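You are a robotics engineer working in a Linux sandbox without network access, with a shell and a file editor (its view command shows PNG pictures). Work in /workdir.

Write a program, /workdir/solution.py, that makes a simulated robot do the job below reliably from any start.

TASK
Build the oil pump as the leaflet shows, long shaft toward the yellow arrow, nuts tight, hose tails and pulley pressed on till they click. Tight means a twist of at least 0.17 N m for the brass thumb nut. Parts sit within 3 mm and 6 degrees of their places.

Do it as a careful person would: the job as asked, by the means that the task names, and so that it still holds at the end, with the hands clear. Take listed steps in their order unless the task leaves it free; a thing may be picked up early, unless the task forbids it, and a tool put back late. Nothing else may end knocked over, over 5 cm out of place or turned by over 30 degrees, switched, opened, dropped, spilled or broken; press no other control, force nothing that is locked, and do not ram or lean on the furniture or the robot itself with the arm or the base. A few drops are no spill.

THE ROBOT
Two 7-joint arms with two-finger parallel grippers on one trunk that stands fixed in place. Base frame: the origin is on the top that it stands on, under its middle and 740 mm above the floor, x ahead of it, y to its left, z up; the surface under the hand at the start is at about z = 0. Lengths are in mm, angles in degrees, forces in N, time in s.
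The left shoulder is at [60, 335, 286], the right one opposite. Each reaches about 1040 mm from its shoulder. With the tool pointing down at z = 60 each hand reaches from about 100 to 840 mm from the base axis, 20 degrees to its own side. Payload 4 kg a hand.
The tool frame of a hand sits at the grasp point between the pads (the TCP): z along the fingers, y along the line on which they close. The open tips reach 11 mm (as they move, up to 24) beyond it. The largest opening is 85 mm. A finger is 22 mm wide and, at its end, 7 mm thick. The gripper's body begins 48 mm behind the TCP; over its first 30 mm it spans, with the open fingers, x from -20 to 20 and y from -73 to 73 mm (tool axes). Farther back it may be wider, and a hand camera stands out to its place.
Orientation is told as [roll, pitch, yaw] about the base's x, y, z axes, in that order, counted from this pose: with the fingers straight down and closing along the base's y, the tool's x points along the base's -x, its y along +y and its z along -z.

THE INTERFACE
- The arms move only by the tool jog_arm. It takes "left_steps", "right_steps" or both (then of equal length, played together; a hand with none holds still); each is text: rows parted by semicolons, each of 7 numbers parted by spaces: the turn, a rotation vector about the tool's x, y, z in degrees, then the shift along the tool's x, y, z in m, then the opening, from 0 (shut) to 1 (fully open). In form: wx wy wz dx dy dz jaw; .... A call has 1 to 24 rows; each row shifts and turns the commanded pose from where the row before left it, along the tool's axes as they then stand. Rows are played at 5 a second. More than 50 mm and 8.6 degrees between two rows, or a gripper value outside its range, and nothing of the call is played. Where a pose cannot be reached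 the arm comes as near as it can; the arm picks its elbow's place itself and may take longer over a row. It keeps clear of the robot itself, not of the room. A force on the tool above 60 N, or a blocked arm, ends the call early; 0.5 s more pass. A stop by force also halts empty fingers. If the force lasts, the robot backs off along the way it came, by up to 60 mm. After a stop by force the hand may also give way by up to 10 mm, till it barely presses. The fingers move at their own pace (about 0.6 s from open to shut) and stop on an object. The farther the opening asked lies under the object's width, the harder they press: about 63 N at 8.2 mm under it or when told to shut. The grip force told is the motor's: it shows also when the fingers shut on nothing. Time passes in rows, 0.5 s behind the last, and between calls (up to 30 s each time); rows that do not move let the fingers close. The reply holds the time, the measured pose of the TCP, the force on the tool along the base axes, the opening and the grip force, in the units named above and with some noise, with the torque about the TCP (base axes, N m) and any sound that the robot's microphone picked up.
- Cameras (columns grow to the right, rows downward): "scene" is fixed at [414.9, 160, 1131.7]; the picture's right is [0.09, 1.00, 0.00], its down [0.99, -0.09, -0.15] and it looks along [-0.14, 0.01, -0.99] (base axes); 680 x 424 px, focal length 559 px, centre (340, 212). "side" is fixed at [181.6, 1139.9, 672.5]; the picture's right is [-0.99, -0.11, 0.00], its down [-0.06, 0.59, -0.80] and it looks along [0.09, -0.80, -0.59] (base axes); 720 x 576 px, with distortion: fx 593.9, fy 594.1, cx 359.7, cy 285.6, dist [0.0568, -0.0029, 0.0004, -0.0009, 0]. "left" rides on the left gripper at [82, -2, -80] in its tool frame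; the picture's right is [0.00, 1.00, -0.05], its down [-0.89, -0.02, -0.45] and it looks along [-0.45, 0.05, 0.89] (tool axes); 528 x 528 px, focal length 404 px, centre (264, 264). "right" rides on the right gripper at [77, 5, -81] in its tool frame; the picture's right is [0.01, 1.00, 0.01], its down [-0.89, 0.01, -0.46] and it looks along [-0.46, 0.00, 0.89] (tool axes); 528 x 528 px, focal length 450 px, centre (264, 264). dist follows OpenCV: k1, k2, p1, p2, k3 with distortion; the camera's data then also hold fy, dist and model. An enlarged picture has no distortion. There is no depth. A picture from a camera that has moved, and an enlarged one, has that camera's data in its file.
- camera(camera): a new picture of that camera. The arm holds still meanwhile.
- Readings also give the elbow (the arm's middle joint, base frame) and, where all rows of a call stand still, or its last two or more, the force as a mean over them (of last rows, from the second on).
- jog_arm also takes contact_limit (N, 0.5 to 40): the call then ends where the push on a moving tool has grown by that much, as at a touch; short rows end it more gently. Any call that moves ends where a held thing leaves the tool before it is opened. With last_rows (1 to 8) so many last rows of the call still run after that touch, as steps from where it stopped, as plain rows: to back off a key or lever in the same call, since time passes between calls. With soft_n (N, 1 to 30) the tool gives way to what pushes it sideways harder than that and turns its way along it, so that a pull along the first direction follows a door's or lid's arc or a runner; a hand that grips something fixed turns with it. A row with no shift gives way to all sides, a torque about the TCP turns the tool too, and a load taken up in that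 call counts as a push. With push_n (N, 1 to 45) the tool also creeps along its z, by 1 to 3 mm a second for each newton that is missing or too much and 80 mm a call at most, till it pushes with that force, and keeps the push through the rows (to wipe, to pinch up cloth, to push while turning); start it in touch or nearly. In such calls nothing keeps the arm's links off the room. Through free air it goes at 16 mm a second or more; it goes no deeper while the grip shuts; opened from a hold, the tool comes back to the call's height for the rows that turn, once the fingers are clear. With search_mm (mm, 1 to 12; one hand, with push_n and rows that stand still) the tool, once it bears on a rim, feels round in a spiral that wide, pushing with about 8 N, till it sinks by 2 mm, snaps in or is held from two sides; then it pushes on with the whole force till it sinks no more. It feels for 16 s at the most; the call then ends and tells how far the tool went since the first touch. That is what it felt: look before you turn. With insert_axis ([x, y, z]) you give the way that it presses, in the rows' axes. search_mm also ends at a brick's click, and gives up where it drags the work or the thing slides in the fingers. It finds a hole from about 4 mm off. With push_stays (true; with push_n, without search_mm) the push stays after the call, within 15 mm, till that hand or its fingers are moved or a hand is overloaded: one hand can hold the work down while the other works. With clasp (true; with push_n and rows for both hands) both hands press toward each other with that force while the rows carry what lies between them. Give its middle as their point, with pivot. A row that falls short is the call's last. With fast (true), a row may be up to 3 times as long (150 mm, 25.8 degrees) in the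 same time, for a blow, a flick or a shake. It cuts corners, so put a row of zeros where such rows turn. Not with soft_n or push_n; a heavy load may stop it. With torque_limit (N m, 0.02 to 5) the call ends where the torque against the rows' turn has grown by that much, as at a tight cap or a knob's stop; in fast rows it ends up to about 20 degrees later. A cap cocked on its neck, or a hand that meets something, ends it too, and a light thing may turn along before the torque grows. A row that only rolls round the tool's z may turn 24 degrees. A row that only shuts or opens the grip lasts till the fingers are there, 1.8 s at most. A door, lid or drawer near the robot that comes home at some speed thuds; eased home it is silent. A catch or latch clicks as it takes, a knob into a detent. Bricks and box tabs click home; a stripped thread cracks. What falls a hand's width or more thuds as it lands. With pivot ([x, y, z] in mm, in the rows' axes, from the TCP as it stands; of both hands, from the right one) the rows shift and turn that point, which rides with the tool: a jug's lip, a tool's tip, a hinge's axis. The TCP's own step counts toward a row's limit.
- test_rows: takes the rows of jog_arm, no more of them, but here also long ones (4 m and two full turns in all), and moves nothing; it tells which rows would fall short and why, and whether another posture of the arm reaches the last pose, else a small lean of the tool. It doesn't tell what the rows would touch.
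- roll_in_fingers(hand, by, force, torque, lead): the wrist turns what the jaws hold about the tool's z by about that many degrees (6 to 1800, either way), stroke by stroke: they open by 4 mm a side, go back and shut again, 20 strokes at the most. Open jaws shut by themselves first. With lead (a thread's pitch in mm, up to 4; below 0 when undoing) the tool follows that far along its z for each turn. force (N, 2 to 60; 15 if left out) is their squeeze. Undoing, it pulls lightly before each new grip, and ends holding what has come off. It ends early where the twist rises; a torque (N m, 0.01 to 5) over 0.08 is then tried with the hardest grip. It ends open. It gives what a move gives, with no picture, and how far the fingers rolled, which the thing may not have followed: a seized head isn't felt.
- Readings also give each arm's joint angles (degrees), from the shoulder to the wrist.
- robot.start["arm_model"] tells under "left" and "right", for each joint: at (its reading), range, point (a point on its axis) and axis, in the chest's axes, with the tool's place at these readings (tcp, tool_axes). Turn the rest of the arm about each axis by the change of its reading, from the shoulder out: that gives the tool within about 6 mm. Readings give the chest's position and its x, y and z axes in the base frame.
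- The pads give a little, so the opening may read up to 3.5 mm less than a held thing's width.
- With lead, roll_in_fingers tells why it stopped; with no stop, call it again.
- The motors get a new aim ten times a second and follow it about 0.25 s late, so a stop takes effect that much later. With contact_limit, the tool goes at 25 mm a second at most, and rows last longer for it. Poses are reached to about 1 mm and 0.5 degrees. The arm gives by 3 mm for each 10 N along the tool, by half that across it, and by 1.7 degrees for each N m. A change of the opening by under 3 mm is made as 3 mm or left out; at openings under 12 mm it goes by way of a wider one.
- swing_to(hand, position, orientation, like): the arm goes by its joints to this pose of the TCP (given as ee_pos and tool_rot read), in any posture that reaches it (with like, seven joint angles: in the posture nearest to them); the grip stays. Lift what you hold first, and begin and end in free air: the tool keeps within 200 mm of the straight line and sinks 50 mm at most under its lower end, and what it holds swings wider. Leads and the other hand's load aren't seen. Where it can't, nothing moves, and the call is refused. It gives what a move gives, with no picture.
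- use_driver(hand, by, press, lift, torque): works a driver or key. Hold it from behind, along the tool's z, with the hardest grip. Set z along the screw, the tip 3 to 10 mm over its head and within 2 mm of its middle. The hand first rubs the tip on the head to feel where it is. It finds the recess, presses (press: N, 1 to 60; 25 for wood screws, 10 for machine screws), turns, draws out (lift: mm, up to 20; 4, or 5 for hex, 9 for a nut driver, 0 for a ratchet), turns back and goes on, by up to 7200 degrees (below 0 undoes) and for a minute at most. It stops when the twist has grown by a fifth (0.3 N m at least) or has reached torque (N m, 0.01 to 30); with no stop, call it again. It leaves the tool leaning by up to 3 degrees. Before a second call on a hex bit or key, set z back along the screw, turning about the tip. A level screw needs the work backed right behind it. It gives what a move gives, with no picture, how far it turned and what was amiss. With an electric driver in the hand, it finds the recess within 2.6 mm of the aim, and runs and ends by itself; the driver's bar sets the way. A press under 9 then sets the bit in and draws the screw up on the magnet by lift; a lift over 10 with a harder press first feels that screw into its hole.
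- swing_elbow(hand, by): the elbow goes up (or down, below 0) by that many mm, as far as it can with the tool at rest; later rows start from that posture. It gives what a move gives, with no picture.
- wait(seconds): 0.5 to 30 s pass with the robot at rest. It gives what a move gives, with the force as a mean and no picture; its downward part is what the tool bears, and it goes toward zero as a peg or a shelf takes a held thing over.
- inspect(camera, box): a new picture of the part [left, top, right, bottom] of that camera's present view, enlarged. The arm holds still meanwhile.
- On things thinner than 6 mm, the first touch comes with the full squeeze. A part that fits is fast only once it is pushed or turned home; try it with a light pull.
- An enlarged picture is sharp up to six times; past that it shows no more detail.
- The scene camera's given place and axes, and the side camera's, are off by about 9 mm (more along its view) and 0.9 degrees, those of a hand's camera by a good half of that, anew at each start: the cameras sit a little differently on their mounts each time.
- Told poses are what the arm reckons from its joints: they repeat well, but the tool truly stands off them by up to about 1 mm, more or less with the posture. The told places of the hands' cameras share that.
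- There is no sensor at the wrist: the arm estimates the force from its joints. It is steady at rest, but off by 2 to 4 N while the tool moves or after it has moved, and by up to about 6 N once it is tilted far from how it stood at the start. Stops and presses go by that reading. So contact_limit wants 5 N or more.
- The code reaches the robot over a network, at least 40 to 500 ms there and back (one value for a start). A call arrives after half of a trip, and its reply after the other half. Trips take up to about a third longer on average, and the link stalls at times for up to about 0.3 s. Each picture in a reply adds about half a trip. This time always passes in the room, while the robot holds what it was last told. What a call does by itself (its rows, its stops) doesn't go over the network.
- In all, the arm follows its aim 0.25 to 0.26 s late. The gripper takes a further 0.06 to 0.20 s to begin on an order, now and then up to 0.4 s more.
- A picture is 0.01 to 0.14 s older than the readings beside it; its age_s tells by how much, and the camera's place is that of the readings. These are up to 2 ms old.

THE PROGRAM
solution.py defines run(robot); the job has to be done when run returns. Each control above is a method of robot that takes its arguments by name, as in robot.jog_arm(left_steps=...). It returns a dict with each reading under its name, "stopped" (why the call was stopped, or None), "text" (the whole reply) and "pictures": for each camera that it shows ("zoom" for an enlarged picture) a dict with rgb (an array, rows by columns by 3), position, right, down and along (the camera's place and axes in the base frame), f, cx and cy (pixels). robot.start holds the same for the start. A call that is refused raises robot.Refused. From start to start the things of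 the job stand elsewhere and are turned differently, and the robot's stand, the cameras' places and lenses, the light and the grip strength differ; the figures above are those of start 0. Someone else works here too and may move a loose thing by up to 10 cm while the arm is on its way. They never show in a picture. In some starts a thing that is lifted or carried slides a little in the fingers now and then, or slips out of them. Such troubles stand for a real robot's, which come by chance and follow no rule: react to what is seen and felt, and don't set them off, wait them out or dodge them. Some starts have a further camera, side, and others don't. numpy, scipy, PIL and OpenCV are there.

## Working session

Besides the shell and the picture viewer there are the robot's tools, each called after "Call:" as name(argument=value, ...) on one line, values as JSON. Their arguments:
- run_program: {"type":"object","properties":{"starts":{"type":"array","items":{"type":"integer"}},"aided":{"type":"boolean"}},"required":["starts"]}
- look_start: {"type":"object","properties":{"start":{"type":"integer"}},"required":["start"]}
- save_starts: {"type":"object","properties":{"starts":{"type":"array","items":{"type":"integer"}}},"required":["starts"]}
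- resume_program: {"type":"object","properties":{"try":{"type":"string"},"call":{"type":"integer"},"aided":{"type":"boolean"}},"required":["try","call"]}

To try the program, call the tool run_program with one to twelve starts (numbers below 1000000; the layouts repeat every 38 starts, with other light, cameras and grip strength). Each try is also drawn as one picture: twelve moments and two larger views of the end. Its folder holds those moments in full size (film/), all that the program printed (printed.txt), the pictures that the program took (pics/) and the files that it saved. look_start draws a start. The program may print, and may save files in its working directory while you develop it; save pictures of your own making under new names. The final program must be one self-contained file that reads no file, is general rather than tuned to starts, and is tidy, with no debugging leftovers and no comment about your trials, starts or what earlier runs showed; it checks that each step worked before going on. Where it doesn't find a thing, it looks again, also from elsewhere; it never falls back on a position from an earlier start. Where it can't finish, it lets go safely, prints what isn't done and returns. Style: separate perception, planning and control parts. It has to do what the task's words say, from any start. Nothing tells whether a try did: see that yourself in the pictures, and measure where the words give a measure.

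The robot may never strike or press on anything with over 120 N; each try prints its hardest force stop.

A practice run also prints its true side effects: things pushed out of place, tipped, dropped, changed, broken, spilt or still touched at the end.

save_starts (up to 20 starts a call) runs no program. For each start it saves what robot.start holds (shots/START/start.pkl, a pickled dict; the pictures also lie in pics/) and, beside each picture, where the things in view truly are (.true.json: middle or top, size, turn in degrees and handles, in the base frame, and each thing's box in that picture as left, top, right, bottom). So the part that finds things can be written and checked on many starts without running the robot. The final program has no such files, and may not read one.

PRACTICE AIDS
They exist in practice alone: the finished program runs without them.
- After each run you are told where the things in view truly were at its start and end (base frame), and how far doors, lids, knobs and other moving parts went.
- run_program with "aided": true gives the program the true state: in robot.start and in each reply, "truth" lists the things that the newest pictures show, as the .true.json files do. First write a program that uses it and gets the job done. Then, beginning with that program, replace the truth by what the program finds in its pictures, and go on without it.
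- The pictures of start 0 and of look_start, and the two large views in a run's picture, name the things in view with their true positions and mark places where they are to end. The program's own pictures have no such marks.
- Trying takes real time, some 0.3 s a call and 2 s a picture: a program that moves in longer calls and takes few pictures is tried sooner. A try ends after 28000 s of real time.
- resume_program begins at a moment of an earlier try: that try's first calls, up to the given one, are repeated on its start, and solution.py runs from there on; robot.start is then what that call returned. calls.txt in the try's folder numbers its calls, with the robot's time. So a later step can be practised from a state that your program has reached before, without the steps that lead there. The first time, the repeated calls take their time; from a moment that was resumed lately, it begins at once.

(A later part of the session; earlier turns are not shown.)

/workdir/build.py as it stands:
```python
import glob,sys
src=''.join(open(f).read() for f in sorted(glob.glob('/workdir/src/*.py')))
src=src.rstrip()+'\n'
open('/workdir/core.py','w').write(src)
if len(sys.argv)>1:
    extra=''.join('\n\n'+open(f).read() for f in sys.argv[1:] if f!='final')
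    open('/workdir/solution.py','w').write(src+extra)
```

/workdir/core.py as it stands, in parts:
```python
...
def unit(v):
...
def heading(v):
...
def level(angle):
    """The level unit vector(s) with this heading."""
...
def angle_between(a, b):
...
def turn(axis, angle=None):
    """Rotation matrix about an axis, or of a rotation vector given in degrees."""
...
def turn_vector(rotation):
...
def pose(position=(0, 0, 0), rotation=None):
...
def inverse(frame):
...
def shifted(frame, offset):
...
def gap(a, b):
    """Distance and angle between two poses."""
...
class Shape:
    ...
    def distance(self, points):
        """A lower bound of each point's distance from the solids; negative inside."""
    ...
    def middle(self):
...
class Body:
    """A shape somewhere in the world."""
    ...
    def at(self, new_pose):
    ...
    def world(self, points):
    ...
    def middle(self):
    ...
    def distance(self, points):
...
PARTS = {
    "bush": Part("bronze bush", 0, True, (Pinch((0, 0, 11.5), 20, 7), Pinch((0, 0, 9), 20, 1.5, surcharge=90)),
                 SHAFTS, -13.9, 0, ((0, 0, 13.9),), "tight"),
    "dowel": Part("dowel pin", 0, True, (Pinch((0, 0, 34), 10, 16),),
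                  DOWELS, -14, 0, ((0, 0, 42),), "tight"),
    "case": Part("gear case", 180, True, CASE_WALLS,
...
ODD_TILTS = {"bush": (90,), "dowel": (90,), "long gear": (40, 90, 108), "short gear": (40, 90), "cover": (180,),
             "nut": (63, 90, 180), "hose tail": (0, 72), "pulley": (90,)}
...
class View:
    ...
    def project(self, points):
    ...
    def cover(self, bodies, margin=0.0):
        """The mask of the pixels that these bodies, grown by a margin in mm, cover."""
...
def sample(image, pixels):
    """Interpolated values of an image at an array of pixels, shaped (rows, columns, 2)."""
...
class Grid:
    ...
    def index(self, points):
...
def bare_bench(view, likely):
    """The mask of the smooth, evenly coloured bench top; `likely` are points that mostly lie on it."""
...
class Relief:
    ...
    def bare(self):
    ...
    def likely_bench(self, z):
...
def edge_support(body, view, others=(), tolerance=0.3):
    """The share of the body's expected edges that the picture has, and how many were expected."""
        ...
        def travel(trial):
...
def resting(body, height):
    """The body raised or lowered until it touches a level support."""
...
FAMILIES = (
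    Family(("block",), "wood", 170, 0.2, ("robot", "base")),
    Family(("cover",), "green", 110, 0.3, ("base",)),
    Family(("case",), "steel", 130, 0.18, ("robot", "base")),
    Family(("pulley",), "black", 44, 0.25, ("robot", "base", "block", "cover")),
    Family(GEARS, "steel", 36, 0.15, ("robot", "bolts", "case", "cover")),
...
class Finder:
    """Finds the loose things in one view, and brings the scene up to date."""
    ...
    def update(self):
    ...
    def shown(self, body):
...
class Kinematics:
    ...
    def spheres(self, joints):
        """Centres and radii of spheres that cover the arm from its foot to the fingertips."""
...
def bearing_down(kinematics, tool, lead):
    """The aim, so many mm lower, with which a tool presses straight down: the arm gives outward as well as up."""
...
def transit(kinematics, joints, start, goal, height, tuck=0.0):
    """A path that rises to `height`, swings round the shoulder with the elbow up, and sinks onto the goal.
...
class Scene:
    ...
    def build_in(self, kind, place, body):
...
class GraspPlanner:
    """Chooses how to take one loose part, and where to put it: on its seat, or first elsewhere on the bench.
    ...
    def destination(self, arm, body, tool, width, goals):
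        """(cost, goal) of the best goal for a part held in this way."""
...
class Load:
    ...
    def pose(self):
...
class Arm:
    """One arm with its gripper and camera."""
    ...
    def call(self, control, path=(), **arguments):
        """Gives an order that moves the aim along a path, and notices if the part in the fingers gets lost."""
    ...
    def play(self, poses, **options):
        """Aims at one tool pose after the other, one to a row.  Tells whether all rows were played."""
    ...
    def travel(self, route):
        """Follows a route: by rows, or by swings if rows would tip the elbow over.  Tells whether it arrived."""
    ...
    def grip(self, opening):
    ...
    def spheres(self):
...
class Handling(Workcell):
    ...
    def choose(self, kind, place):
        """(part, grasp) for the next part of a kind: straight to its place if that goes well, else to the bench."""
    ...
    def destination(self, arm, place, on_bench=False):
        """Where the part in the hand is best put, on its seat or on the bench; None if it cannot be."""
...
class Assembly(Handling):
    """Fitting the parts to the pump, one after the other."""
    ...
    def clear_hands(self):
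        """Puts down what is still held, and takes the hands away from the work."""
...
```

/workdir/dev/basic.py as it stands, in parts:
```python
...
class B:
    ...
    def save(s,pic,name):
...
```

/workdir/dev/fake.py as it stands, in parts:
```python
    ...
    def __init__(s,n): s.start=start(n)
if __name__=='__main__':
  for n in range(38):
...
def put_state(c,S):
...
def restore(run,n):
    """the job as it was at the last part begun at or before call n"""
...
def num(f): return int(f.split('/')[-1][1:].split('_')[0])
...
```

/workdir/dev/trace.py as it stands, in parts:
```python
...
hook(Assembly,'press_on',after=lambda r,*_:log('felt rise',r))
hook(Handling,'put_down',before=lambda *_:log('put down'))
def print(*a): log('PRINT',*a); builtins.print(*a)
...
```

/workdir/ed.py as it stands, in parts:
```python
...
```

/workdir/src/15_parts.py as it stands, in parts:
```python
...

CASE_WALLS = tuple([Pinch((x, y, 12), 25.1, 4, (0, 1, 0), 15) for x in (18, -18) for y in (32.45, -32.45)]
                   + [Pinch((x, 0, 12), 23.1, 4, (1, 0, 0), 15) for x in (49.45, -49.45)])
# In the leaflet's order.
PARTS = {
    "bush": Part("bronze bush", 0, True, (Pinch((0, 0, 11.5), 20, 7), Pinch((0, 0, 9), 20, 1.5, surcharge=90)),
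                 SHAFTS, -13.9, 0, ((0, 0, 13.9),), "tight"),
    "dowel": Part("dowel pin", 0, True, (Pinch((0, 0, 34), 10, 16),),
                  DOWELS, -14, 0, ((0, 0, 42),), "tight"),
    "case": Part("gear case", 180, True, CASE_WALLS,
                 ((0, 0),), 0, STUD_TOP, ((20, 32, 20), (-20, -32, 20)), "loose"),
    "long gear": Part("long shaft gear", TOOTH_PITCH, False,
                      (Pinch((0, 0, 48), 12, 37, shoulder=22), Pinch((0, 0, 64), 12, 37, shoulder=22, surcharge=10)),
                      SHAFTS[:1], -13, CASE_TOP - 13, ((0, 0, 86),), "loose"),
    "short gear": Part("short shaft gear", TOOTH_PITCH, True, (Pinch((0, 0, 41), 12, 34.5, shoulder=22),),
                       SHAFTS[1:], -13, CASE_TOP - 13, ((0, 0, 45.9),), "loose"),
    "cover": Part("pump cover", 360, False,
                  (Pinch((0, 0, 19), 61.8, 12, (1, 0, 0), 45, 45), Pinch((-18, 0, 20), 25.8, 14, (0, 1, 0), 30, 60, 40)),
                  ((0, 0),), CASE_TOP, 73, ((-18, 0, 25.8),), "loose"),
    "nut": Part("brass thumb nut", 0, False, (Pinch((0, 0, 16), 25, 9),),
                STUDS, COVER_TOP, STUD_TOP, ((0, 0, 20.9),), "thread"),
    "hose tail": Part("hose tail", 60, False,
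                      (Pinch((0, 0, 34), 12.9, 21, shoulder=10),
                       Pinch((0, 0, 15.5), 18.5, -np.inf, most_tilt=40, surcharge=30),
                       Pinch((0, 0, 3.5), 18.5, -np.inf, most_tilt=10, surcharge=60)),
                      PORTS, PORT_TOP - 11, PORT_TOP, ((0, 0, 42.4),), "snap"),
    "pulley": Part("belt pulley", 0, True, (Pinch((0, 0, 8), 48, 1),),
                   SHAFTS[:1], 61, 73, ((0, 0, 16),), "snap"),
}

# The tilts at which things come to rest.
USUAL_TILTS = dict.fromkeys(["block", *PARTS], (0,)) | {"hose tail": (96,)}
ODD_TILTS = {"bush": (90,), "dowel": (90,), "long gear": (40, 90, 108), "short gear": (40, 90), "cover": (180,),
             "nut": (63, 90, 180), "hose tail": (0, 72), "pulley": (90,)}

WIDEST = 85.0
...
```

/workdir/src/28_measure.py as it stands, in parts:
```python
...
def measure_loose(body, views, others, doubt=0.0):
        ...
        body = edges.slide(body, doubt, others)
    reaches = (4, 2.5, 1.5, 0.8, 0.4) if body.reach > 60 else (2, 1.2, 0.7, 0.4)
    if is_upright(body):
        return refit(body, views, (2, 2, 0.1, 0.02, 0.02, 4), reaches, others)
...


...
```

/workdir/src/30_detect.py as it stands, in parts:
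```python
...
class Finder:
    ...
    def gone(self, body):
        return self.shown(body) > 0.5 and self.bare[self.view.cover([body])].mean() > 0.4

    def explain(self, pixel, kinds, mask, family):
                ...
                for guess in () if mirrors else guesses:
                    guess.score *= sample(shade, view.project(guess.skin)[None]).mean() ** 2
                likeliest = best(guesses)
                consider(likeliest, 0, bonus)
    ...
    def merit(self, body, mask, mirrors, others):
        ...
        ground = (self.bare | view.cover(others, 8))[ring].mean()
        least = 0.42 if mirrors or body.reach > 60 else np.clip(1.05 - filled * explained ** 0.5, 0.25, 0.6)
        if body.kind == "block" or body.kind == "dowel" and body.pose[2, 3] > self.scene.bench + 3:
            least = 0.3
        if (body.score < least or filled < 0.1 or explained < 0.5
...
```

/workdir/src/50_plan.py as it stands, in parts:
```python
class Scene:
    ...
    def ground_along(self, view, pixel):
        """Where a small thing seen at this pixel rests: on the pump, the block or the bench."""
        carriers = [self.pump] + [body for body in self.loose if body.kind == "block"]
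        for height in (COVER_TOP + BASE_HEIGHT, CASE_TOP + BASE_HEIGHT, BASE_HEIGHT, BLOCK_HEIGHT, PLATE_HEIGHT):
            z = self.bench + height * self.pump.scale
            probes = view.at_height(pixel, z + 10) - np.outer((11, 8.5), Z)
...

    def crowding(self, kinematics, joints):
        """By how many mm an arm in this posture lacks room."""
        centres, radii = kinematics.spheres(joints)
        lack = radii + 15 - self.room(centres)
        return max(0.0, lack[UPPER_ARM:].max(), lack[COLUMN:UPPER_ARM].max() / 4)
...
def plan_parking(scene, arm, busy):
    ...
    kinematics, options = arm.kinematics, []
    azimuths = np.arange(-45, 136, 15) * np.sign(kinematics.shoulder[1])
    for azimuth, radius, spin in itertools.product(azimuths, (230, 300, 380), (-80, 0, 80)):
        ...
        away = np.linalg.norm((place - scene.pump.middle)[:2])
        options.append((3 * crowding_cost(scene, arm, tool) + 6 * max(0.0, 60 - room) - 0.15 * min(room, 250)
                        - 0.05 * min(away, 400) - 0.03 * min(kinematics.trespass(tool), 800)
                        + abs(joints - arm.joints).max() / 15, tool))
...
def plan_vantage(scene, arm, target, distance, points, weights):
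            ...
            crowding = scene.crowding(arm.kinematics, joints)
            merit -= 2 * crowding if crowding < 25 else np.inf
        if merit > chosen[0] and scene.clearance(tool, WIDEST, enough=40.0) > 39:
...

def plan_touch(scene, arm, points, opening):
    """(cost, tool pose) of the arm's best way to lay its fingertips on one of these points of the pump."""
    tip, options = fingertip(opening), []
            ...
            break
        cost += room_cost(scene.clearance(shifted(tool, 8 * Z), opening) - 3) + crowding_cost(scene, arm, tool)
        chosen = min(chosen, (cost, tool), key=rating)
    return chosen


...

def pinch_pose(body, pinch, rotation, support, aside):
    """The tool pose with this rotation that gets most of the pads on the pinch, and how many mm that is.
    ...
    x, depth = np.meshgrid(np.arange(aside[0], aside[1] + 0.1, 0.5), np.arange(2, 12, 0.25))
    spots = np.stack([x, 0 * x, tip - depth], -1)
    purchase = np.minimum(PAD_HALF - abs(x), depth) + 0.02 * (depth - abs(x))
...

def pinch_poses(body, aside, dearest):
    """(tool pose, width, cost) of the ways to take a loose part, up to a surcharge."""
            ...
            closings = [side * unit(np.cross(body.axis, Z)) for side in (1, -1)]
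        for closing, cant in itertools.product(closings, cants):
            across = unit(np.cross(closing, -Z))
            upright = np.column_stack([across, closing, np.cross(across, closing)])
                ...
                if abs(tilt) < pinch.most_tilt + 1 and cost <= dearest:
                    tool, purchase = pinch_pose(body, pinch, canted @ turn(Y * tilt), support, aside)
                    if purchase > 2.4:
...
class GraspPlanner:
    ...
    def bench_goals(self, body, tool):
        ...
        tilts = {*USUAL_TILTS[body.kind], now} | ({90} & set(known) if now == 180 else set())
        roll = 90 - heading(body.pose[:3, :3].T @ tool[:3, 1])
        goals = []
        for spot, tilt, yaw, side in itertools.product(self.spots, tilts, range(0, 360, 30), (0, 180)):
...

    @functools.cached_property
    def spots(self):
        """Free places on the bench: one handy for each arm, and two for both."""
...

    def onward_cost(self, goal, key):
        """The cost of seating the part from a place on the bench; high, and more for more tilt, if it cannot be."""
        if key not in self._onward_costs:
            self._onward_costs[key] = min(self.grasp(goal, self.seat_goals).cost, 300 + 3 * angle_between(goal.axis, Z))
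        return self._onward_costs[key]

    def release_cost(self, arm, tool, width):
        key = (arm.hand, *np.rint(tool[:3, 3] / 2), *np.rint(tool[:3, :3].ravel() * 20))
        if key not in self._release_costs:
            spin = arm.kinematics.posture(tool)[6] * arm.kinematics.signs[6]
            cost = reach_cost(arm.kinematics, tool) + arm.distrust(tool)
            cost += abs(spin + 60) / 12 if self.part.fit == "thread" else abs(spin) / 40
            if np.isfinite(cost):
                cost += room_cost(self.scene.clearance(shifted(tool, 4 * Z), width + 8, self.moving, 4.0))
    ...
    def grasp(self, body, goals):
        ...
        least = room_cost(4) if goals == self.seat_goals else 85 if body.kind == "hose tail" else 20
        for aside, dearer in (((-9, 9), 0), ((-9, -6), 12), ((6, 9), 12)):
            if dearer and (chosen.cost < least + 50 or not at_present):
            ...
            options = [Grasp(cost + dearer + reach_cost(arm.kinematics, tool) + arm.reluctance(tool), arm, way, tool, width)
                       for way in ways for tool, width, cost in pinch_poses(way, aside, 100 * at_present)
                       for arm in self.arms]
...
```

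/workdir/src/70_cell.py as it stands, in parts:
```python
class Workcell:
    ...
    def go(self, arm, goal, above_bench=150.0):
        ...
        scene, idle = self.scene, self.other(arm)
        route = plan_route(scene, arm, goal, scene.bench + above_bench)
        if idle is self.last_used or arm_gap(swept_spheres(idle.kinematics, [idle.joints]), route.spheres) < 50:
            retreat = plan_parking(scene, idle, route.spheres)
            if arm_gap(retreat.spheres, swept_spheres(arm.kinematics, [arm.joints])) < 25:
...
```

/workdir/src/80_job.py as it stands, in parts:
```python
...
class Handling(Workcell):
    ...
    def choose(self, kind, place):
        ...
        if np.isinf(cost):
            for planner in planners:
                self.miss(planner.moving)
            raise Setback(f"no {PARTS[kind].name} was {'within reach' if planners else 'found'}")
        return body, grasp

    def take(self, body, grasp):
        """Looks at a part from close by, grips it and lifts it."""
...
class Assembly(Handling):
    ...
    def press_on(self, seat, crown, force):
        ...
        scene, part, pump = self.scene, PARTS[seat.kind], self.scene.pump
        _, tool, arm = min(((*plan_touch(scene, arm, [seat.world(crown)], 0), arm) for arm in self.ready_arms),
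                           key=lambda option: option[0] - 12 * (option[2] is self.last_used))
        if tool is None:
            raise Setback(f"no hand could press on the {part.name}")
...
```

View /workdir/v/a.png

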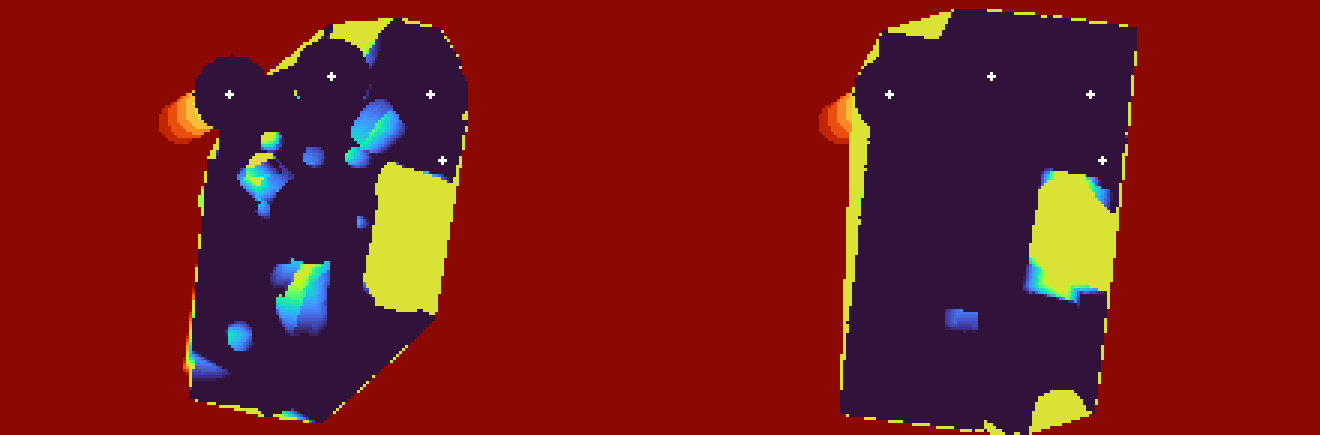

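```bash
cd /workdir && export OMP_NUM_THREADS=1 && python3 - <<'E'
from ed import *
f='src/15_parts.py'
sub(f,'''CASE_WALLS = tuple(''','''def end_to_end(length):
    """The pinch for a part that lies where the fingers cannot get beside it."""
    return Pinch((0, 0, length / 2), length, -np.inf, (0, 0, 1), 45, surcharge=50)


GEAR_TEETH = Pinch((0, 0, 23), 43, -np.inf, surcharge=50)
CASE_WALLS = tuple(''')
between(f,'PARTS = {','# The tilts at which','''PARTS = {
    "bush": Part("bronze bush", 0, True,
                 (Pinch((0, 0, 11.5), 20, 7), Pinch((0, 0, 9), 20, 1.5, surcharge=90), end_to_end(13.9)),
                 SHAFTS, -13.9, 0, ((0, 0, 13.9),), "tight"),
    "dowel": Part("dowel pin", 0, True, (Pinch((0, 0, 34), 10, 16), end_to_end(42)),
                  DOWELS, -14, 0, ((0, 0, 42),), "tight"),
    "case": Part("gear case", 180, True, CASE_WALLS,
                 ((0, 0),), 0, STUD_TOP, ((20, 32, 20), (-20, -32, 20)), "loose"),
    "long gear": Part("long shaft gear", TOOTH_PITCH, False,
                      (Pinch((0, 0, 48), 12, 37, shoulder=22), Pinch((0, 0, 64), 12, 37, shoulder=22, surcharge=10),
                       GEAR_TEETH),
                      SHAFTS[:1], -13, CASE_TOP - 13, ((0, 0, 86),), "loose"),
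    "short gear": Part("short shaft gear", TOOTH_PITCH, True,
                       (Pinch((0, 0, 41), 12, 34.5, shoulder=22), GEAR_TEETH, end_to_end(45.9)),
                       SHAFTS[1:], -13, CASE_TOP - 13, ((0, 0, 45.9),), "loose"),
    "cover": Part("pump cover", 360, False,
                  (Pinch((0, 0, 19), 61.8, 12, (1, 0, 0), 45, 45),
                   Pinch((-18, 0, 20), 25.8, 14, (0, 1, 0), 30, 60, 40)),
                  ((0, 0),), CASE_TOP, 73, ((-18, 0, 25.8),), "loose"),
    "nut": Part("brass thumb nut", 0, False, (Pinch((0, 0, 16), 25, 9), end_to_end(20.9)),
                STUDS, COVER_TOP, STUD_TOP, ((0, 0, 20.9),), "thread"),
    "hose tail": Part("hose tail", 60, False,
                      (Pinch((0, 0, 34), 12.9, 21, shoulder=10),
                       Pinch((0, 0, 15.5), 18.5, -np.inf, most_tilt=40, surcharge=30),
                       Pinch((0, 0, 3.5), 18.5, -np.inf, most_tilt=10, surcharge=60), end_to_end(42.4)),
                      PORTS, PORT_TOP - 11, PORT_TOP, ((0, 0, 42.4),), "snap"),
    "pulley": Part("belt pulley", 0, True, (Pinch((0, 0, 8), 48, 1), end_to_end(16)),
                   SHAFTS[:1], 61, 73, ((0, 0, 16),), "snap"),
}

''')
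f='src/50_plan.py'
sub(f,'''        """Where a small thing seen at this pixel rests: on the pump, the block or the bench."""
        carriers = [self.pump] + [body for body in self.loose if body.kind == "block"]
        for height in (COVER_TOP + BASE_HEIGHT, CASE_TOP + BASE_HEIGHT, BASE_HEIGHT, BLOCK_HEIGHT, PLATE_HEIGHT):
''','''        """Where a small thing seen at this pixel rests: on the pump, another large thing or the bench."""
        carriers = [self.pump] + [body for body in self.loose if body.reach > 60]
        for height in (COVER_TOP + BASE_HEIGHT, CASE_TOP + BASE_HEIGHT, BASE_HEIGHT,
                       CASE_TOP, BLOCK_HEIGHT, COVER_TOP - CASE_TOP, PLATE_HEIGHT):
''')
sub(f,'''    azimuths = np.arange(-45, 136, 15)''','''    azimuths = np.arange(-60, 136, 15)''')
sub(f,'''        options.append((3 * crowding_cost(scene, arm, tool) + 6 * max(0.0, 60 - room) - 0.15 * min(room, 250)
''','''        options.append((scene.crowding(kinematics, joints, 35) ** 2 + 6 * max(0.0, 60 - room) - 0.15 * min(room, 250)
''')
sub(f,'''    def crowding(self, kinematics, joints):
        """By how many mm an arm in this posture lacks room."""
        centres, radii = kinematics.spheres(joints)
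        lack = radii + 15 - self.room(centres)''','''    def crowding(self, kinematics, joints, berth=15):
        """By how many mm an arm in this posture lacks room."""
        centres, radii = kinematics.spheres(joints)
        lack = radii + berth - self.room(centres)''')
sub(f,"merit -= 2 * crowding if crowding < 25 else np.inf","merit -= 3 * crowding if crowding < 15 else np.inf")
between(f,'def pinch_pose(','    spots = np.stack','''def pinch_pose(body, pinch, rotation, support, zone):
    """The tool pose with this rotation that gets most of the pads on the pinch, and how many mm that is.

    `zone` is the range of the pinch's distance from the pads' middle line, and its greatest depth from their tips.
    """
    tip, point = fingertip(pinch.width * body.scale), body.world(pinch.point)
    x, depth = np.meshgrid(np.arange(zone[0], zone[1] + 0.1, 0.5), np.arange(2, zone[2], 0.25))
''')
sub(f,"def pinch_poses(body, aside, dearest):","def pinch_poses(body, zone, dearest):")
sub(f,"canted @ turn(Y * tilt), support, aside)","canted @ turn(Y * tilt), support, zone)")
sub(f,'''        for closing, cant in itertools.product(closings, cants):
''','''        for closing, cant in itertools.product([closing for closing in closings if abs(closing[2]) < 0.6], cants):
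''')
sub(f,"        roll = 90 - heading(body.pose[:3, :3].T @ tool[:3, 1])\n","        roll = 90 - heading(body.pose[:3, :3].T @ tool[:3, int(abs(body.axis @ tool[:3, 1]) < 0.7)])\n")
sub(f,'''    @functools.cached_property
    def spots(self):''','''    def upright_goals(self, body, tool):
        if angle_between(tool[:3, 2], -body.axis) > 70:
            return []
        return [(resting(body.at(pose(body.middle, turn(Z * yaw))), self.scene.bench), float) for yaw in range(0, 360, 30)]

    @functools.cached_property
    def spots(self):''')
between(f,'    def onward_cost(','    def release_cost','''    def onward_cost(self, goal, key):
        """The cost of seating the part from a place on the bench, after standing it up there if need be.

        Where that cannot be done it is high, and more so for more tilt.
        """
        if key not in self._onward_costs:
            cost, tilt = self.grasp(goal, self.seat_goals).cost, angle_between(goal.axis, Z)
            if np.isinf(cost) and tilt > 10 and USUAL_TILTS[goal.kind] == (0,):
                cost = 120 + self.grasp(goal, self.upright_goals).cost
            self._onward_costs[key] = min(cost, 300 + 3 * tilt)
        return self._onward_costs[key]

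''')
sub(f,"        for aside, dearer in (((-9, 9), 0), ((-9, -6), 12), ((6, 9), 12)):","        for zone, dearer in (((-9, 9, 12), 0), ((-9, -6, 12), 12), ((6, 9, 12), 12), ((-9, 9, 3), 25)):")
sub(f,"pinch_poses(way, aside, 100 * at_present)","pinch_poses(way, zone, 100 * at_present)")
sub(f,'''def plan_touch(scene, arm, points, opening):
    """(cost, tool pose) of the arm's best way to lay its fingertips on one of these points of the pump."""''','''def plan_touch(scene, arm, points, opening, loose=None):
    """(cost, tool pose) of the arm's best way to lay its fingertips on one of these points: the pump's or a loose part's."""''')
sub(f,'''        cost += room_cost(scene.clearance(shifted(tool, 8 * Z), opening) - 3) + crowding_cost(scene, arm, tool)
        chosen = min(chosen, (cost, tool), key=rating)
    return chosen
''','''        room = scene.clearance(tool, opening, loose, 9) if loose else scene.clearance(shifted(tool, 8 * Z), opening) - 3
        chosen = min(chosen, (cost + room_cost(room) + crowding_cost(scene, arm, tool), tool), key=rating)
    return chosen


def plan_drag(scene, body):
    """A point on top of a hemmed-in part, and the level step that takes the part farthest into the open."""
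    def merit(step):
        room = sum(min(30.0, *(other.distance(body.skin + share * step + 3 * Z).min() for other in scene.bodies(body)))
                   for share in (0.3, 1.0))
        return room - 0.1 * np.linalg.norm(body.middle + step - scene.pump.middle)

    above = body.middle + np.outer(np.arange(0, body.reach + 1, 0.5), Z)
    return above[np.argmax(body.distance(above) > 0)], max(18 * level(np.arange(0, 360, 15)), key=merit)
''')
f='src/70_cell.py'
sub(f,'''                route = plan_route(scene, arm, goal, scene.bench + above_bench)
            idle.travel(retreat)''','''                route = plan_route(scene, arm, goal, scene.bench + above_bench)
                retreat = plan_parking(scene, idle, route.spheres)
            idle.travel(retreat)''')
f='src/80_job.py'
sub(f,'''            for planner in planners:
                self.miss(planner.moving)
            raise''','''            for planner in planners:
                self.miss(planner.moving)
                self.drag_free(planner.moving)
            raise''')
sub(f,'''    def take(self, body, grasp):''','''    def toucher(self, point, loose=None):
        """(tool pose, arm) for laying shut fingers on a point; the pose is None if no hand can."""
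        options = [(*plan_touch(self.scene, arm, [point], 0, loose), arm) for arm in self.ready_arms]
        return min(options, key=lambda option: option[0] - 12 * (option[2] is self.last_used))[1:]

    def drag_free(self, body):
        """Draws a part that the fingers cannot get round toward the open, under their tips."""
        top, step = plan_drag(self.scene, body)
        tool, arm = self.toucher(top, body)
        if tool is not None:
            arm.jaw = 0.0
            self.go(arm, shifted(tool, 40 * Z))
            arm.grip(0)
            arm.approach(shifted(tool, -2 * Z), 3, 6)
            arm.play([bearing_down(arm.kinematics, shifted(arm.pose, share * step), 2)
                      for share in np.linspace(0, 1, 10)], contact_limit=15)
            arm.rise(60)
            self.scene.upset.add(body.kind)

    def take(self, body, grasp):''')
sub(f,'''        _, tool, arm = min(((*plan_touch(scene, arm, [seat.world(crown)], 0), arm) for arm in self.ready_arms),
                           key=lambda option: option[0] - 12 * (option[2] is self.last_used))
''','''        tool, arm = self.toucher(seat.world(crown))
''')
E
python3 build.py; cd dev; cat > q12.py <<'E'
from fake import *
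run=sys.argv[1]; c=restore(run,999); K=dict(kept(run,'watch'))
om=Finder.merit
def merit(f,body,mask,mirrors,others):
    r=om(f,body,mask,mirrors,others)
    if body.kind==sys.argv[2]:
        v=f.view; patch=v.cover([body])&v.usable
        print('  ',body.middle.round(),'tilt %.0f score %.2f filled %.2f expl %.2f shown %.2f merit %.2f'%(angle_between(body.axis,Z),body.score,mask[patch].mean(),mask[patch].sum()/mask.sum(),f.shown(body),r))
    return r
Finder.merit=merit; ims=[]
for n in map(int,sys.argv[3:]):
    d=K[n]; put_state(c,d); c.scene.relief.height=d['height'].astype(float); v=unpack(d['view']); print(n)
    F=Finder(v,bare_bench(v,c.scene.relief.likely_bench(c.scene.bench)),c.scene); F.update()
    im=draw(v,c.scene.loose); im[F.masks[[f.material for f in FAMILIES if sys.argv[2] in f.kinds][0]],2]=255; im[F.bare,1]=255; ims.append(cv2.resize(im,(450,450),interpolation=3))
from PIL import Image
Image.fromarray(np.hstack(ims)).save('/workdir/v/a.png')
E
python3 q12.py 019_start5 block 697;  python3 q12.py 019_start18 block 55 62 179
```

```text
697
55
   [643. -85.   0.] tilt 0 score 0.44 filled 0.59 expl 0.93 shown 0.82 merit 0.99
62
   [647. -86.   0.] tilt 0 score 0.54 filled 0.55 expl 0.65 shown 1.00 merit 0.90
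   [ 718. -154.    0.] tilt 0 score 0.07 filled 0.48 expl 0.46 shown 1.00 merit 0.00
179
   [655. -87.   0.] tilt 0 score 0.43 filled 0.62 expl 0.68 shown 0.91 merit 0.85
   [ 716. -155.    0.] tilt 0 score 0.09 filled 0.48 expl 0.46 shown 1.00 merit 0.00
```

View /workdir/v/a.png

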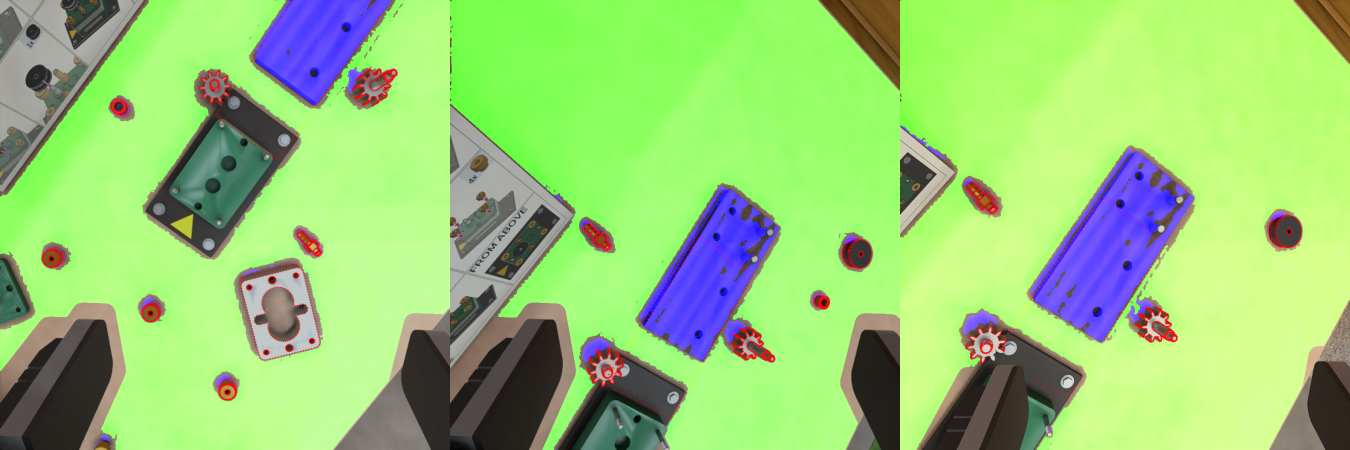

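```bash
cd /workdir && export OMP_NUM_THREADS=1 && python3 - <<'E'
from ed import *
f='src/30_detect.py'
sub(f,'''                    guess.score *= sample(shade, view.project(guess.skin)[None]).mean() ** 2
''','''                    inside = guess.middle + (guess.skin - guess.middle) * (0.8 if reach > 60 else 1.0)
                    guess.score *= sample(shade, view.project(inside)[None]).mean() ** 2
''')
sub(f,'''        return self.shown(body) > 0.5 and self.bare[self.view.cover([body])].mean() > 0.4
''','''        return (self.shown(body) > 0.5 and self.bare[self.view.cover([body])].mean() > 0.4
                and edge_support(body, self.view, tolerance=2.0)[0] < 0.4)
''')
E
python3 build.py; cd dev; python3 q12.py 019_start18 block 55 62 179; python3 q12.py 019_start5 block 697 690; ls
```

```text
55
   [721. -80.   0.] tilt 0 score 0.13 filled 0.91 expl 0.88 shown 0.53 merit 0.00
62
   [647. -86.   0.] tilt 0 score 0.54 filled 0.55 expl 0.65 shown 1.00 merit 0.90
   [727. -94.   0.] tilt 0 score 0.79 filled 0.87 expl 0.92 shown 1.00 merit 1.59
179
   [655. -87.   0.] tilt 0 score 0.43 filled 0.62 expl 0.68 shown 0.91 merit 0.85
   [728. -89.   0.] tilt 0 score 0.21 filled 0.88 expl 0.93 shown 1.00 merit 0.00
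697
690
   [ 648. -415.    7.] tilt 0 score 0.20 filled 0.92 expl 0.96 shown 1.00 merit 0.00
   [ 649. -413.    7.] tilt 0 score 0.40 filled 0.94 expl 0.98 shown 1.00 merit 1.33
audit.py
b1.py
b2.py
b3.py
basic.py
collect.py
collect2.py
collect3.py
d1.py
d2.py
d3.py
d4.py
d5.py
d6.py
d7.py
d8.py
exp1.py
exp2.py
exp3.py
fake.py
jq.py
log.py
m1.py
m2.py
m3.py
m4.py
m5.py
m6.py
p1.py
p2.py
p3.py
q1.py
q10.py
q11.py
q12.py
q2.py
q3.py
q4.py
q5.py
q6.py
q7.py
q8.py
q9.py
s1.py
s2.py
servo.py
servo2.py
servo3.py
tools.py
trace.py
```

View /workdir/v/a.png

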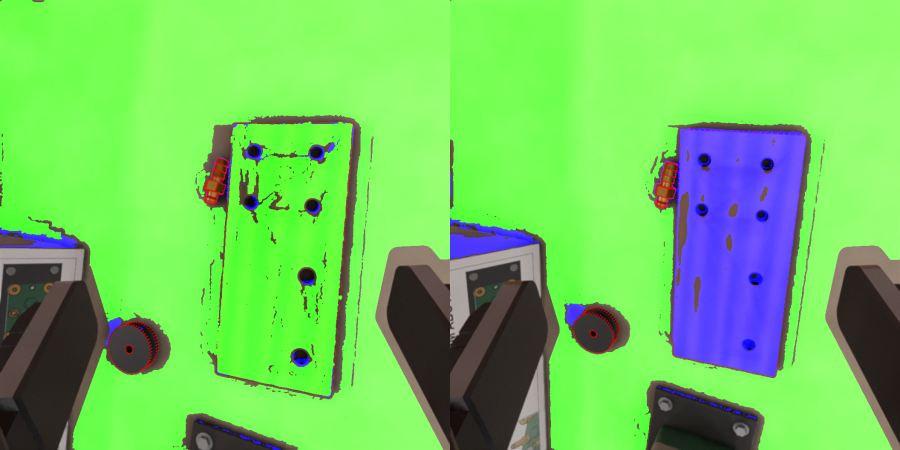

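```bash
cd /workdir && export OMP_NUM_THREADS=1 && cat truthlib.py; cd dev; cat > q13.py <<'E'
from fake import *
from multiprocessing import Pool
import core
om=Finder.merit
def one(run):
    out=[]
    def merit(f,body,mask,mirrors,others):
        r=om(f,body,mask,mirrors,others); v=f.view; patch=v.cover([body])&v.usable
        if patch.any(): out.append('%d(%d,%d s%.2f f%.2f e%.2f v%.1f%s)'%(n,*body.middle[:2],body.score,mask[patch].mean(),mask[patch].sum()/max(1,mask.sum()),f.shown(body),'' if r else ' NO'))
        return r
    Finder.merit=merit; core.FAMILIES=FAMILIES[:1]; c=restore(run,999)
    for n,d in kept(run,'watch')[:7]:
        put_state(c,d); c.scene.relief.height=d['height'].astype(float); v=unpack(d['view']); c.scene.loose=[b for b in c.scene.loose if b.kind!='block']
        Finder(v,bare_bench(v,c.scene.relief.likely_bench(c.scene.bench)),c.scene).update()
    return run[2:].replace('start','')+' '+' '.join(out)
for o in Pool(2).imap(one,sys.argv[1:]): print(o)
E
python3 - <<'E'
from fake import *
for s in (0,5,18,31,36):
    T=things(s); T=T if isinstance(T,list) else list(T.values())
    print(s,[(t.get('name'),t.get('size')) for t in T if 'block' in str(t.get('name')) or 'case' in str(t.get('name'))])
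E
time python3 q13.py 019_start{2,3,5,11,18,19,25,31} 018_start{4,24,34,36}
```

```text
import json,glob,pickle
def things(s):
    out=[]
    for f in sorted(glob.glob(f'/workdir/shots/{s}/pics/*.true.json')):
        for t in json.load(open(f))['things']:
            if not any(o['name']==t['name'] and o.get('centre')==t.get('centre') for o in out): out.append(t)
    return sorted(out,key=lambda t:t['name'])
def start(s): return pickle.load(open(f'/workdir/shots/{s}/start.pkl','rb'))
0 [('gear case', [116.0, 86.0, 19.0])]
5 [('gear case', [120.0, 88.0, 20.0])]
18 [('gear case', [115.0, 85.0, 19.0])]
31 [('gear case', [113.0, 83.0, 19.0])]
36 [('gear case', [117.0, 86.0, 20.0])]
9_2 52(259,-273 s0.47 f0.79 e0.93 v0.6) 60(255,-278 s0.82 f0.93 e0.93 v0.9) 86(254,-279 s0.90 f0.91 e0.97 v0.7)
9_3 55(259,-145 s0.20 f0.93 e0.92 v0.4 NO) 64(246,-148 s0.88 f0.99 e0.95 v1.0)
9_5 51(650,-409 s0.73 f0.93 e0.94 v0.5) 65(651,-411 s0.66 f0.92 e0.95 v1.0) 602(649,-413 s0.62 f0.91 e0.95 v0.8) 644(649,-413 s0.44 f0.94 e0.96 v1.0) 653(651,-414 s0.38 f0.94 e0.95 v0.8)
9_11 54(289,-265 s0.61 f0.99 e0.97 v1.0) 68(289,-264 s0.78 f0.97 e0.96 v0.7) 371(288,-264 s0.51 f0.99 e0.99 v0.9) 378(289,-265 s0.84 f0.99 e0.98 v0.8) 386(288,-264 s0.85 f0.99 e1.00 v1.0)
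9_18 55(721,-79 s0.13 f0.91 e0.88 v0.5 NO) 62(727,-93 s0.79 f0.87 e0.92 v1.0)
9_19 55(307,-477 s0.17 f0.91 e0.96 v0.5 NO) 62(300,-483 s0.86 f0.98 e0.98 v0.9)
9_25 52(262,-202 s0.36 f0.84 e0.98 v0.4) 61(264,-211 s0.82 f0.95 e0.99 v1.0)
9_31 50(260,-476 s0.55 f0.98 e0.92 v0.9) 59(259,-476 s0.94 f0.97 e0.96 v1.0) 231(260,-477 s0.66 f0.97 e0.98 v1.0) 238(259,-482 s0.43 f0.93 e0.95 v1.0) 247(260,-476 s0.66 f0.97 e0.97 v0.9) 254(261,-476 s0.65 f0.97 e0.98 v1.0)
8_4 52(293,-255 s0.85 f0.93 e0.98 v0.6) 59(287,-256 s0.72 f0.99 e0.96 v1.0)
8_24 58(235,-209 s0.58 f0.96 e0.97 v0.5) 66(235,-213 s0.86 f0.99 e0.99 v1.0)
8_34 51(766,-8 s0.74 f0.96 e0.99 v0.6) 58(771,-9 s0.88 f0.97 e0.99 v1.0) 559(769,-13 s0.28 f0.95 e0.99 v0.8 NO) 617(754,10 s0.09 f0.84 e0.91 v0.4 NO)
8_36 51(267,-231 s0.31 f0.96 e0.91 v0.7) 66(263,-241 s0.73 f0.97 e0.94 v1.0) 82(263,-236 s0.86 f0.98 e0.95 v1.0)
real	0m21.373s
user	0m38.010s
sys	0m1.531s
```

```bash
cd /workdir && export OMP_NUM_THREADS=1 && python3 - <<'E'
from ed import *
f='src/30_detect.py'
sub(f,'''        least = 0.42 if mirrors or body.reach > 60 else np.clip(1.05 - filled * explained ** 0.5, 0.25, 0.6)
        if body.kind == "block" or body.kind == "dowel" and body.pose[2, 3] > self.scene.bench + 3:
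''','''        least = 0.42 if mirrors or body.kind == "cover" else np.clip(1.05 - filled * explained ** 0.5, 0.25, 0.6)
        if body.kind == "dowel" and body.pose[2, 3] > self.scene.bench + 3:
''')
f='src/28_measure.py'
sub(f,'''    reaches = (4, 2.5, 1.5, 0.8, 0.4) if body.reach > 60 else (2, 1.2, 0.7, 0.4)
''','''    if body.kind == "block":
        body = refit(body, views, (6, 6, 0.1, 0.02, 0.02, 4), (12, 8, 6), others)
    reaches = (4, 2.5, 1.5, 0.8, 0.4) if body.reach > 60 else (2, 1.2, 0.7, 0.4)
''')
E
python3 build.py; cd dev; python3 q13.py 019_start{2,3,5,11,18,19,25,31} 018_start{4,24,34,36} | sed 's/ f[01].[0-9]* e[01].[0-9]*//g'
cat > mc.py <<'E'
# Monte Carlo of planning after a drop
from fake import *
from multiprocessing import Pool
RUNS=['019_start%d'%s for s in(2,3,18,19,25)]+['018_start%d'%s for s in(4,24,34,36)]
CASES=[(k,t) for k in PARTS for t in USUAL_TILTS[k]+ODD_TILTS.get(k,()) if (k,t)!=('cover',180)]
def setup(seed):
    rng=np.random.default_rng(seed); run=RUNS[rng.integers(len(RUNS))]; kind,tilt=CASES[seed%len(CASES)]
    n=max(num(f) for f in glob.glob(f'/workdir/runs/{run}/s[0-9]*_{kind.replace(" ","")}.pkl')); c=restore(run,n); sc=c.scene
    for a in c.arms.values(): a.shunned=[]
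    own=[b for b in sc.loose if b.kind==kind]; sc.loose=[b for b in sc.loose if b.kind!=kind]; src=own[0].middle if own else sc.pump.middle
    while True:
        p=src+rng.uniform(0,.8)*(sc.pump.middle-src)+rng.normal(0,60,3)
        b=resting(Body(kind,pose(p,turn(Z*rng.uniform(0,360))@turn(Y*tilt)@turn(Z*30*(kind=='hose tail')*0)),sc.pump.scale),sc.bench)
        def room(b): return min(o.clearance(b.at(shifted(b.pose,Z))) for o in sc.bodies())
        if room(b)>0.5 and sc.relief.bare[sc.relief.grid.index(b.middle)]: break
    if rng.random()<.7:
        o=min(sc.bodies(),key=lambda o:o.distance(b.middle[None])[0]); d=unit((o.middle-b.middle)*(1,1,0))
        for _ in range(150):
            r=room(b)
            if r<1.2: break
            b=b.at(shifted(b.pose,d*max(.7,r*.7)))
    sc.loose.append(b); return c,b,run,tilt,room(b)
def one(seed):
    t=time.process_time(); c,b,run,tilt,r=setup(seed); kind=b.kind; sc=c.scene; place=PARTS[kind].places[-1]
    near=min(sc.bodies(b),key=lambda o:o.clearance(b.at(shifted(b.pose,Z)))); s='%d %s %s %d %s by %s %.0f:'%(seed,run[9:],kind,tilt,b.middle[:2].round(),near.kind,r)
    def drag(body):
        top,step=plan_drag(sc,body); tool,arm=c.toucher(top,body)
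        if tool is not None: sc.loose.append(body.at(shifted(body.pose,step*.5)))
    c.drag_free=drag
    for i in range(7):
        try: body,g=c.choose(kind,place)
        except Setback:
            if not any(x.kind==kind for x in sc.loose): s+=' STUCK'; break
            s+=' drag'; continue
        if g.direct: s+=' seat(%.0f)'%g.cost; break
        sc.loose.remove(body); P=GraspPlanner(sc,c.ready_arms,g.body,place); goal=P.destination(g.arm,g.body,g.tool,g.width,P.bench_goals)[1]
        s+=' w%.0f>%.0f(%.0f)'%(g.width,angle_between(goal.axis,Z),g.cost); sc.loose.append(goal)
    else: s+=' LOOP'
    return s+' %.0fs'%(time.process_time()-t)
if __name__=='__main__':
    for o in Pool(2).imap(one,eval(sys.argv[1])): print(o,flush=True)
E
timeout 500 python3 mc.py 'range(42)'
```

```text
9_2 52(259,-278 s0.68 v0.6) 60(255,-278 s0.82 v0.9) 86(254,-279 s0.90 v0.7)
9_3 55(257,-146 s0.27 v0.4) 64(246,-148 s0.88 v1.0)
9_5 51(650,-409 s0.74 v0.5) 65(651,-411 s0.66 v1.0) 602(649,-413 s0.62 v0.8) 644(649,-413 s0.44 v1.0) 653(649,-412 s0.43 v0.8)
9_11 54(289,-265 s0.61 v1.0) 68(289,-264 s0.78 v0.7) 371(288,-264 s0.52 v0.9) 378(289,-265 s0.85 v0.8) 386(288,-264 s0.85 v1.0)
9_18 55(724,-82 s0.17 v0.5 NO) 62(727,-93 s0.79 v1.0)
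9_19 55(307,-481 s0.25 v0.4) 62(300,-483 s0.86 v0.9)
9_25 52(262,-205 s0.56 v0.4) 61(264,-211 s0.82 v1.0)
9_31 50(260,-476 s0.55 v0.9) 59(259,-476 s0.94 v1.0) 231(260,-477 s0.66 v1.0) 238(260,-477 s0.66 v1.0) 247(260,-476 s0.66 v0.9) 254(261,-476 s0.65 v1.0)
8_4 52(293,-255 s0.85 v0.6) 59(287,-256 s0.73 v1.0)
8_24 58(235,-213 s0.86 v0.4) 66(235,-213 s0.86 v1.0)
8_34 51(766,-8 s0.74 v0.6) 58(771,-9 s0.88 v1.0) 559(770,-10 s0.76 v0.7) 617(757,10 s0.10 v0.4 NO)
8_36 51(264,-235 s0.90 v0.7) 66(263,-238 s0.78 v1.0) 82(263,-236 s0.86 v1.0)
0 34 bush 0 [790.  55.] by block -0: drag w20>0(178) seat(19) 13s
1 25 bush 90 [232. 322.] by nut -0: w13>90(669) w19>0(203) seat(22) 35s
2 34 dowel 0 [ 673. -176.] by hose tail -0: seat(20) 2s
3 34 dowel 90 [ 731. -149.] by hose tail -0: seat(104) 2s
4 24 case 0 [183. 239.] by long gear -1: seat(28) 2s
5 24 long gear 0 [222. 134.] by base -1: seat(20) 2s
6 25 long gear 40 [210.  -9.] by base -1: seat(49) 3s
7 36 long gear 90 [191. 114.] by nut -1: seat(92) 3s
8 24 long gear 108 [253. 220.] by base -1: w11>108(129) seat(100) 14s
9 19 short gear 0 [ 128. -174.] by hose tail -1: seat(29) 2s
10 24 short gear 40 [59. 39.] by robot -1: seat(106) 3s
11 3 short gear 90 [222.  62.] by base -1: w12>90(110) seat(88) 21s
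12 4 cover 0 [536. 148.] by nut -1: seat(151) 4s
13 36 nut 0 [ 60. -29.] by robot -1: w24>0(181) seat(16) 9s
14 3 nut 63 [ 52. 161.] by robot -0: w25>0(122) seat(19) 17s
15 36 nut 90 [ 177. -132.] by block -0: w24>90(242) w24>0(96) seat(15) 43s
16 25 nut 180 [315. 349.] by robot -1: w24>90(305) w24>0(97) seat(15) 42s
17 24 hose tail 96 [320. -39.] by base -0: w18>96(170) seat(93) 13s
18 36 hose tail 0 [ 206. -141.] by block -1: seat(30) 3s
19 4 hose tail 72 [247. -16.] by base -0: w18>72(172) seat(59) 20s
20 36 pulley 0 [378.  68.] by base -1: seat(17) 2s
21 18 pulley 90 [ 567. -146.] by base -0: seat(78) 5s
22 24 bush 0 [176. -81.] by block -0: seat(52) 3s
23 2 bush 90 [203. -25.] by base -0: w19>90(655) w19>0(419) seat(23) 43s
24 19 dowel 0 [ 218. -436.] by block -0: seat(96) 3s
25 25 dowel 90 [ 213. -414.] by pulley -0: w40>90(252) seat(86) 9s
26 34 case 0 [ 548. -116.] by base -1: seat(15) 2s
27 2 long gear 0 [ 247. -143.] by block -1: seat(87) 10s
28 4 long gear 40 [226.  25.] by base -1: seat(43) 3s
29 36 long gear 90 [210. -41.] by base -1: w11>90(126) seat(76) 17s
30 2 long gear 108 [ 303. -157.] by block -1: w41>108(234) seat(99) 12s
31 25 short gear 0 [368.   3.] by hose tail -1: seat(14) 2s
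32 34 short gear 40 [ 639. -162.] by hose tail -1: seat(36) 2s
33 34 short gear 90 [764. -84.] by block -1: w12>90(137) seat(79) 19s
34 2 cover 0 [400. 280.] by pulley -1: seat(27) 2s
35 2 nut 0 [344. 234.] by pulley -1: seat(33) 2s
36 19 nut 63 [ 400. -311.] by base -0: w23>63(283) w23>0(74) seat(20) 25s
37 3 nut 90 [32. 62.] by robot -0: w20>90(464) w25>0(112) seat(19) 33s
38 18 nut 180 [409.  18.] by base -1: w24>90(338) w24>0(96) seat(15) 61s
39 36 hose tail 96 [ 103. -269.] by robot -0: drag drag w41>96(259) seat(86) 8s
40 4 hose tail 0 [59. -5.] by robot -1: seat(161) 18s
41 4 hose tail 72 [ 151. -183.] by block -0: w12>72(111) seat(62) 10s
```

```bash
cd /workdir && export OMP_NUM_THREADS=1 && cat > dev/stress.py <<'E'
_rng=np.random.default_rng(); _due=[False]; _travel=Arm.travel
def travel(self,route):
    if self.load and _due[0] and gap(self.pose,route.goal)[0]>80:
        _due[0]=False
        path=transit(self.kinematics,self.joints,self.aim,route.goal,route.height,route.tuck)
        k=int(np.clip(_rng.integers(2,9),1,max(1,len(path)-5))); path=[self.aim]+path[:k+2]; rows=[]
        for i,(a,b) in enumerate(itertools.pairwise(path)):
            s=inverse(a)@b; rows.append(' '.join('%.6f'%x for x in(*turn_vector(s[:3,:3]),*s[:3,3]/1000,0 if i<k else min(1,(self.load.width+22)/85))))
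        log('STRESS drop',self.load.body.kind,path[k][:3,3])
        self.call('jog_arm',path,**{self.hand+'_steps':'; '.join(rows)})
        self.grip(min(85,self.load.width+22)); self.grip(0)
    return _travel(self,route)
Arm.travel=travel
_fit0=Assembly.fit
def fit(self,kind,place):
    _due[0]=True
    try: _fit0(self,kind,place)
    except Setback as e:
        print('GAVE UP',kind,e); self.clear_hands(); self.scene.build_in(kind,place,self.scene.seat(kind,place))
Assembly.fit=fit
def print(*a):
    log('PRINT',*a)
    if 'Trying' not in a[0]: builtins.print(*a)
E
python3 - <<'E'
from ed import *
sub('dev/trace.py',"hook(Handling,'put_down'","hook(Handling,'drag_free',before=lambda *_:log('DRAG'))\nhook(Handling,'put_down'")
E
python3 build.py dev/log.py dev/trace.py dev/stress.py; cp core.py /tmp/core_mc.py
cd dev; nohup python3 mc.py 'range(42,147)' > /tmp/mc2.txt 2>&1 &
```

```text
(no output)
```

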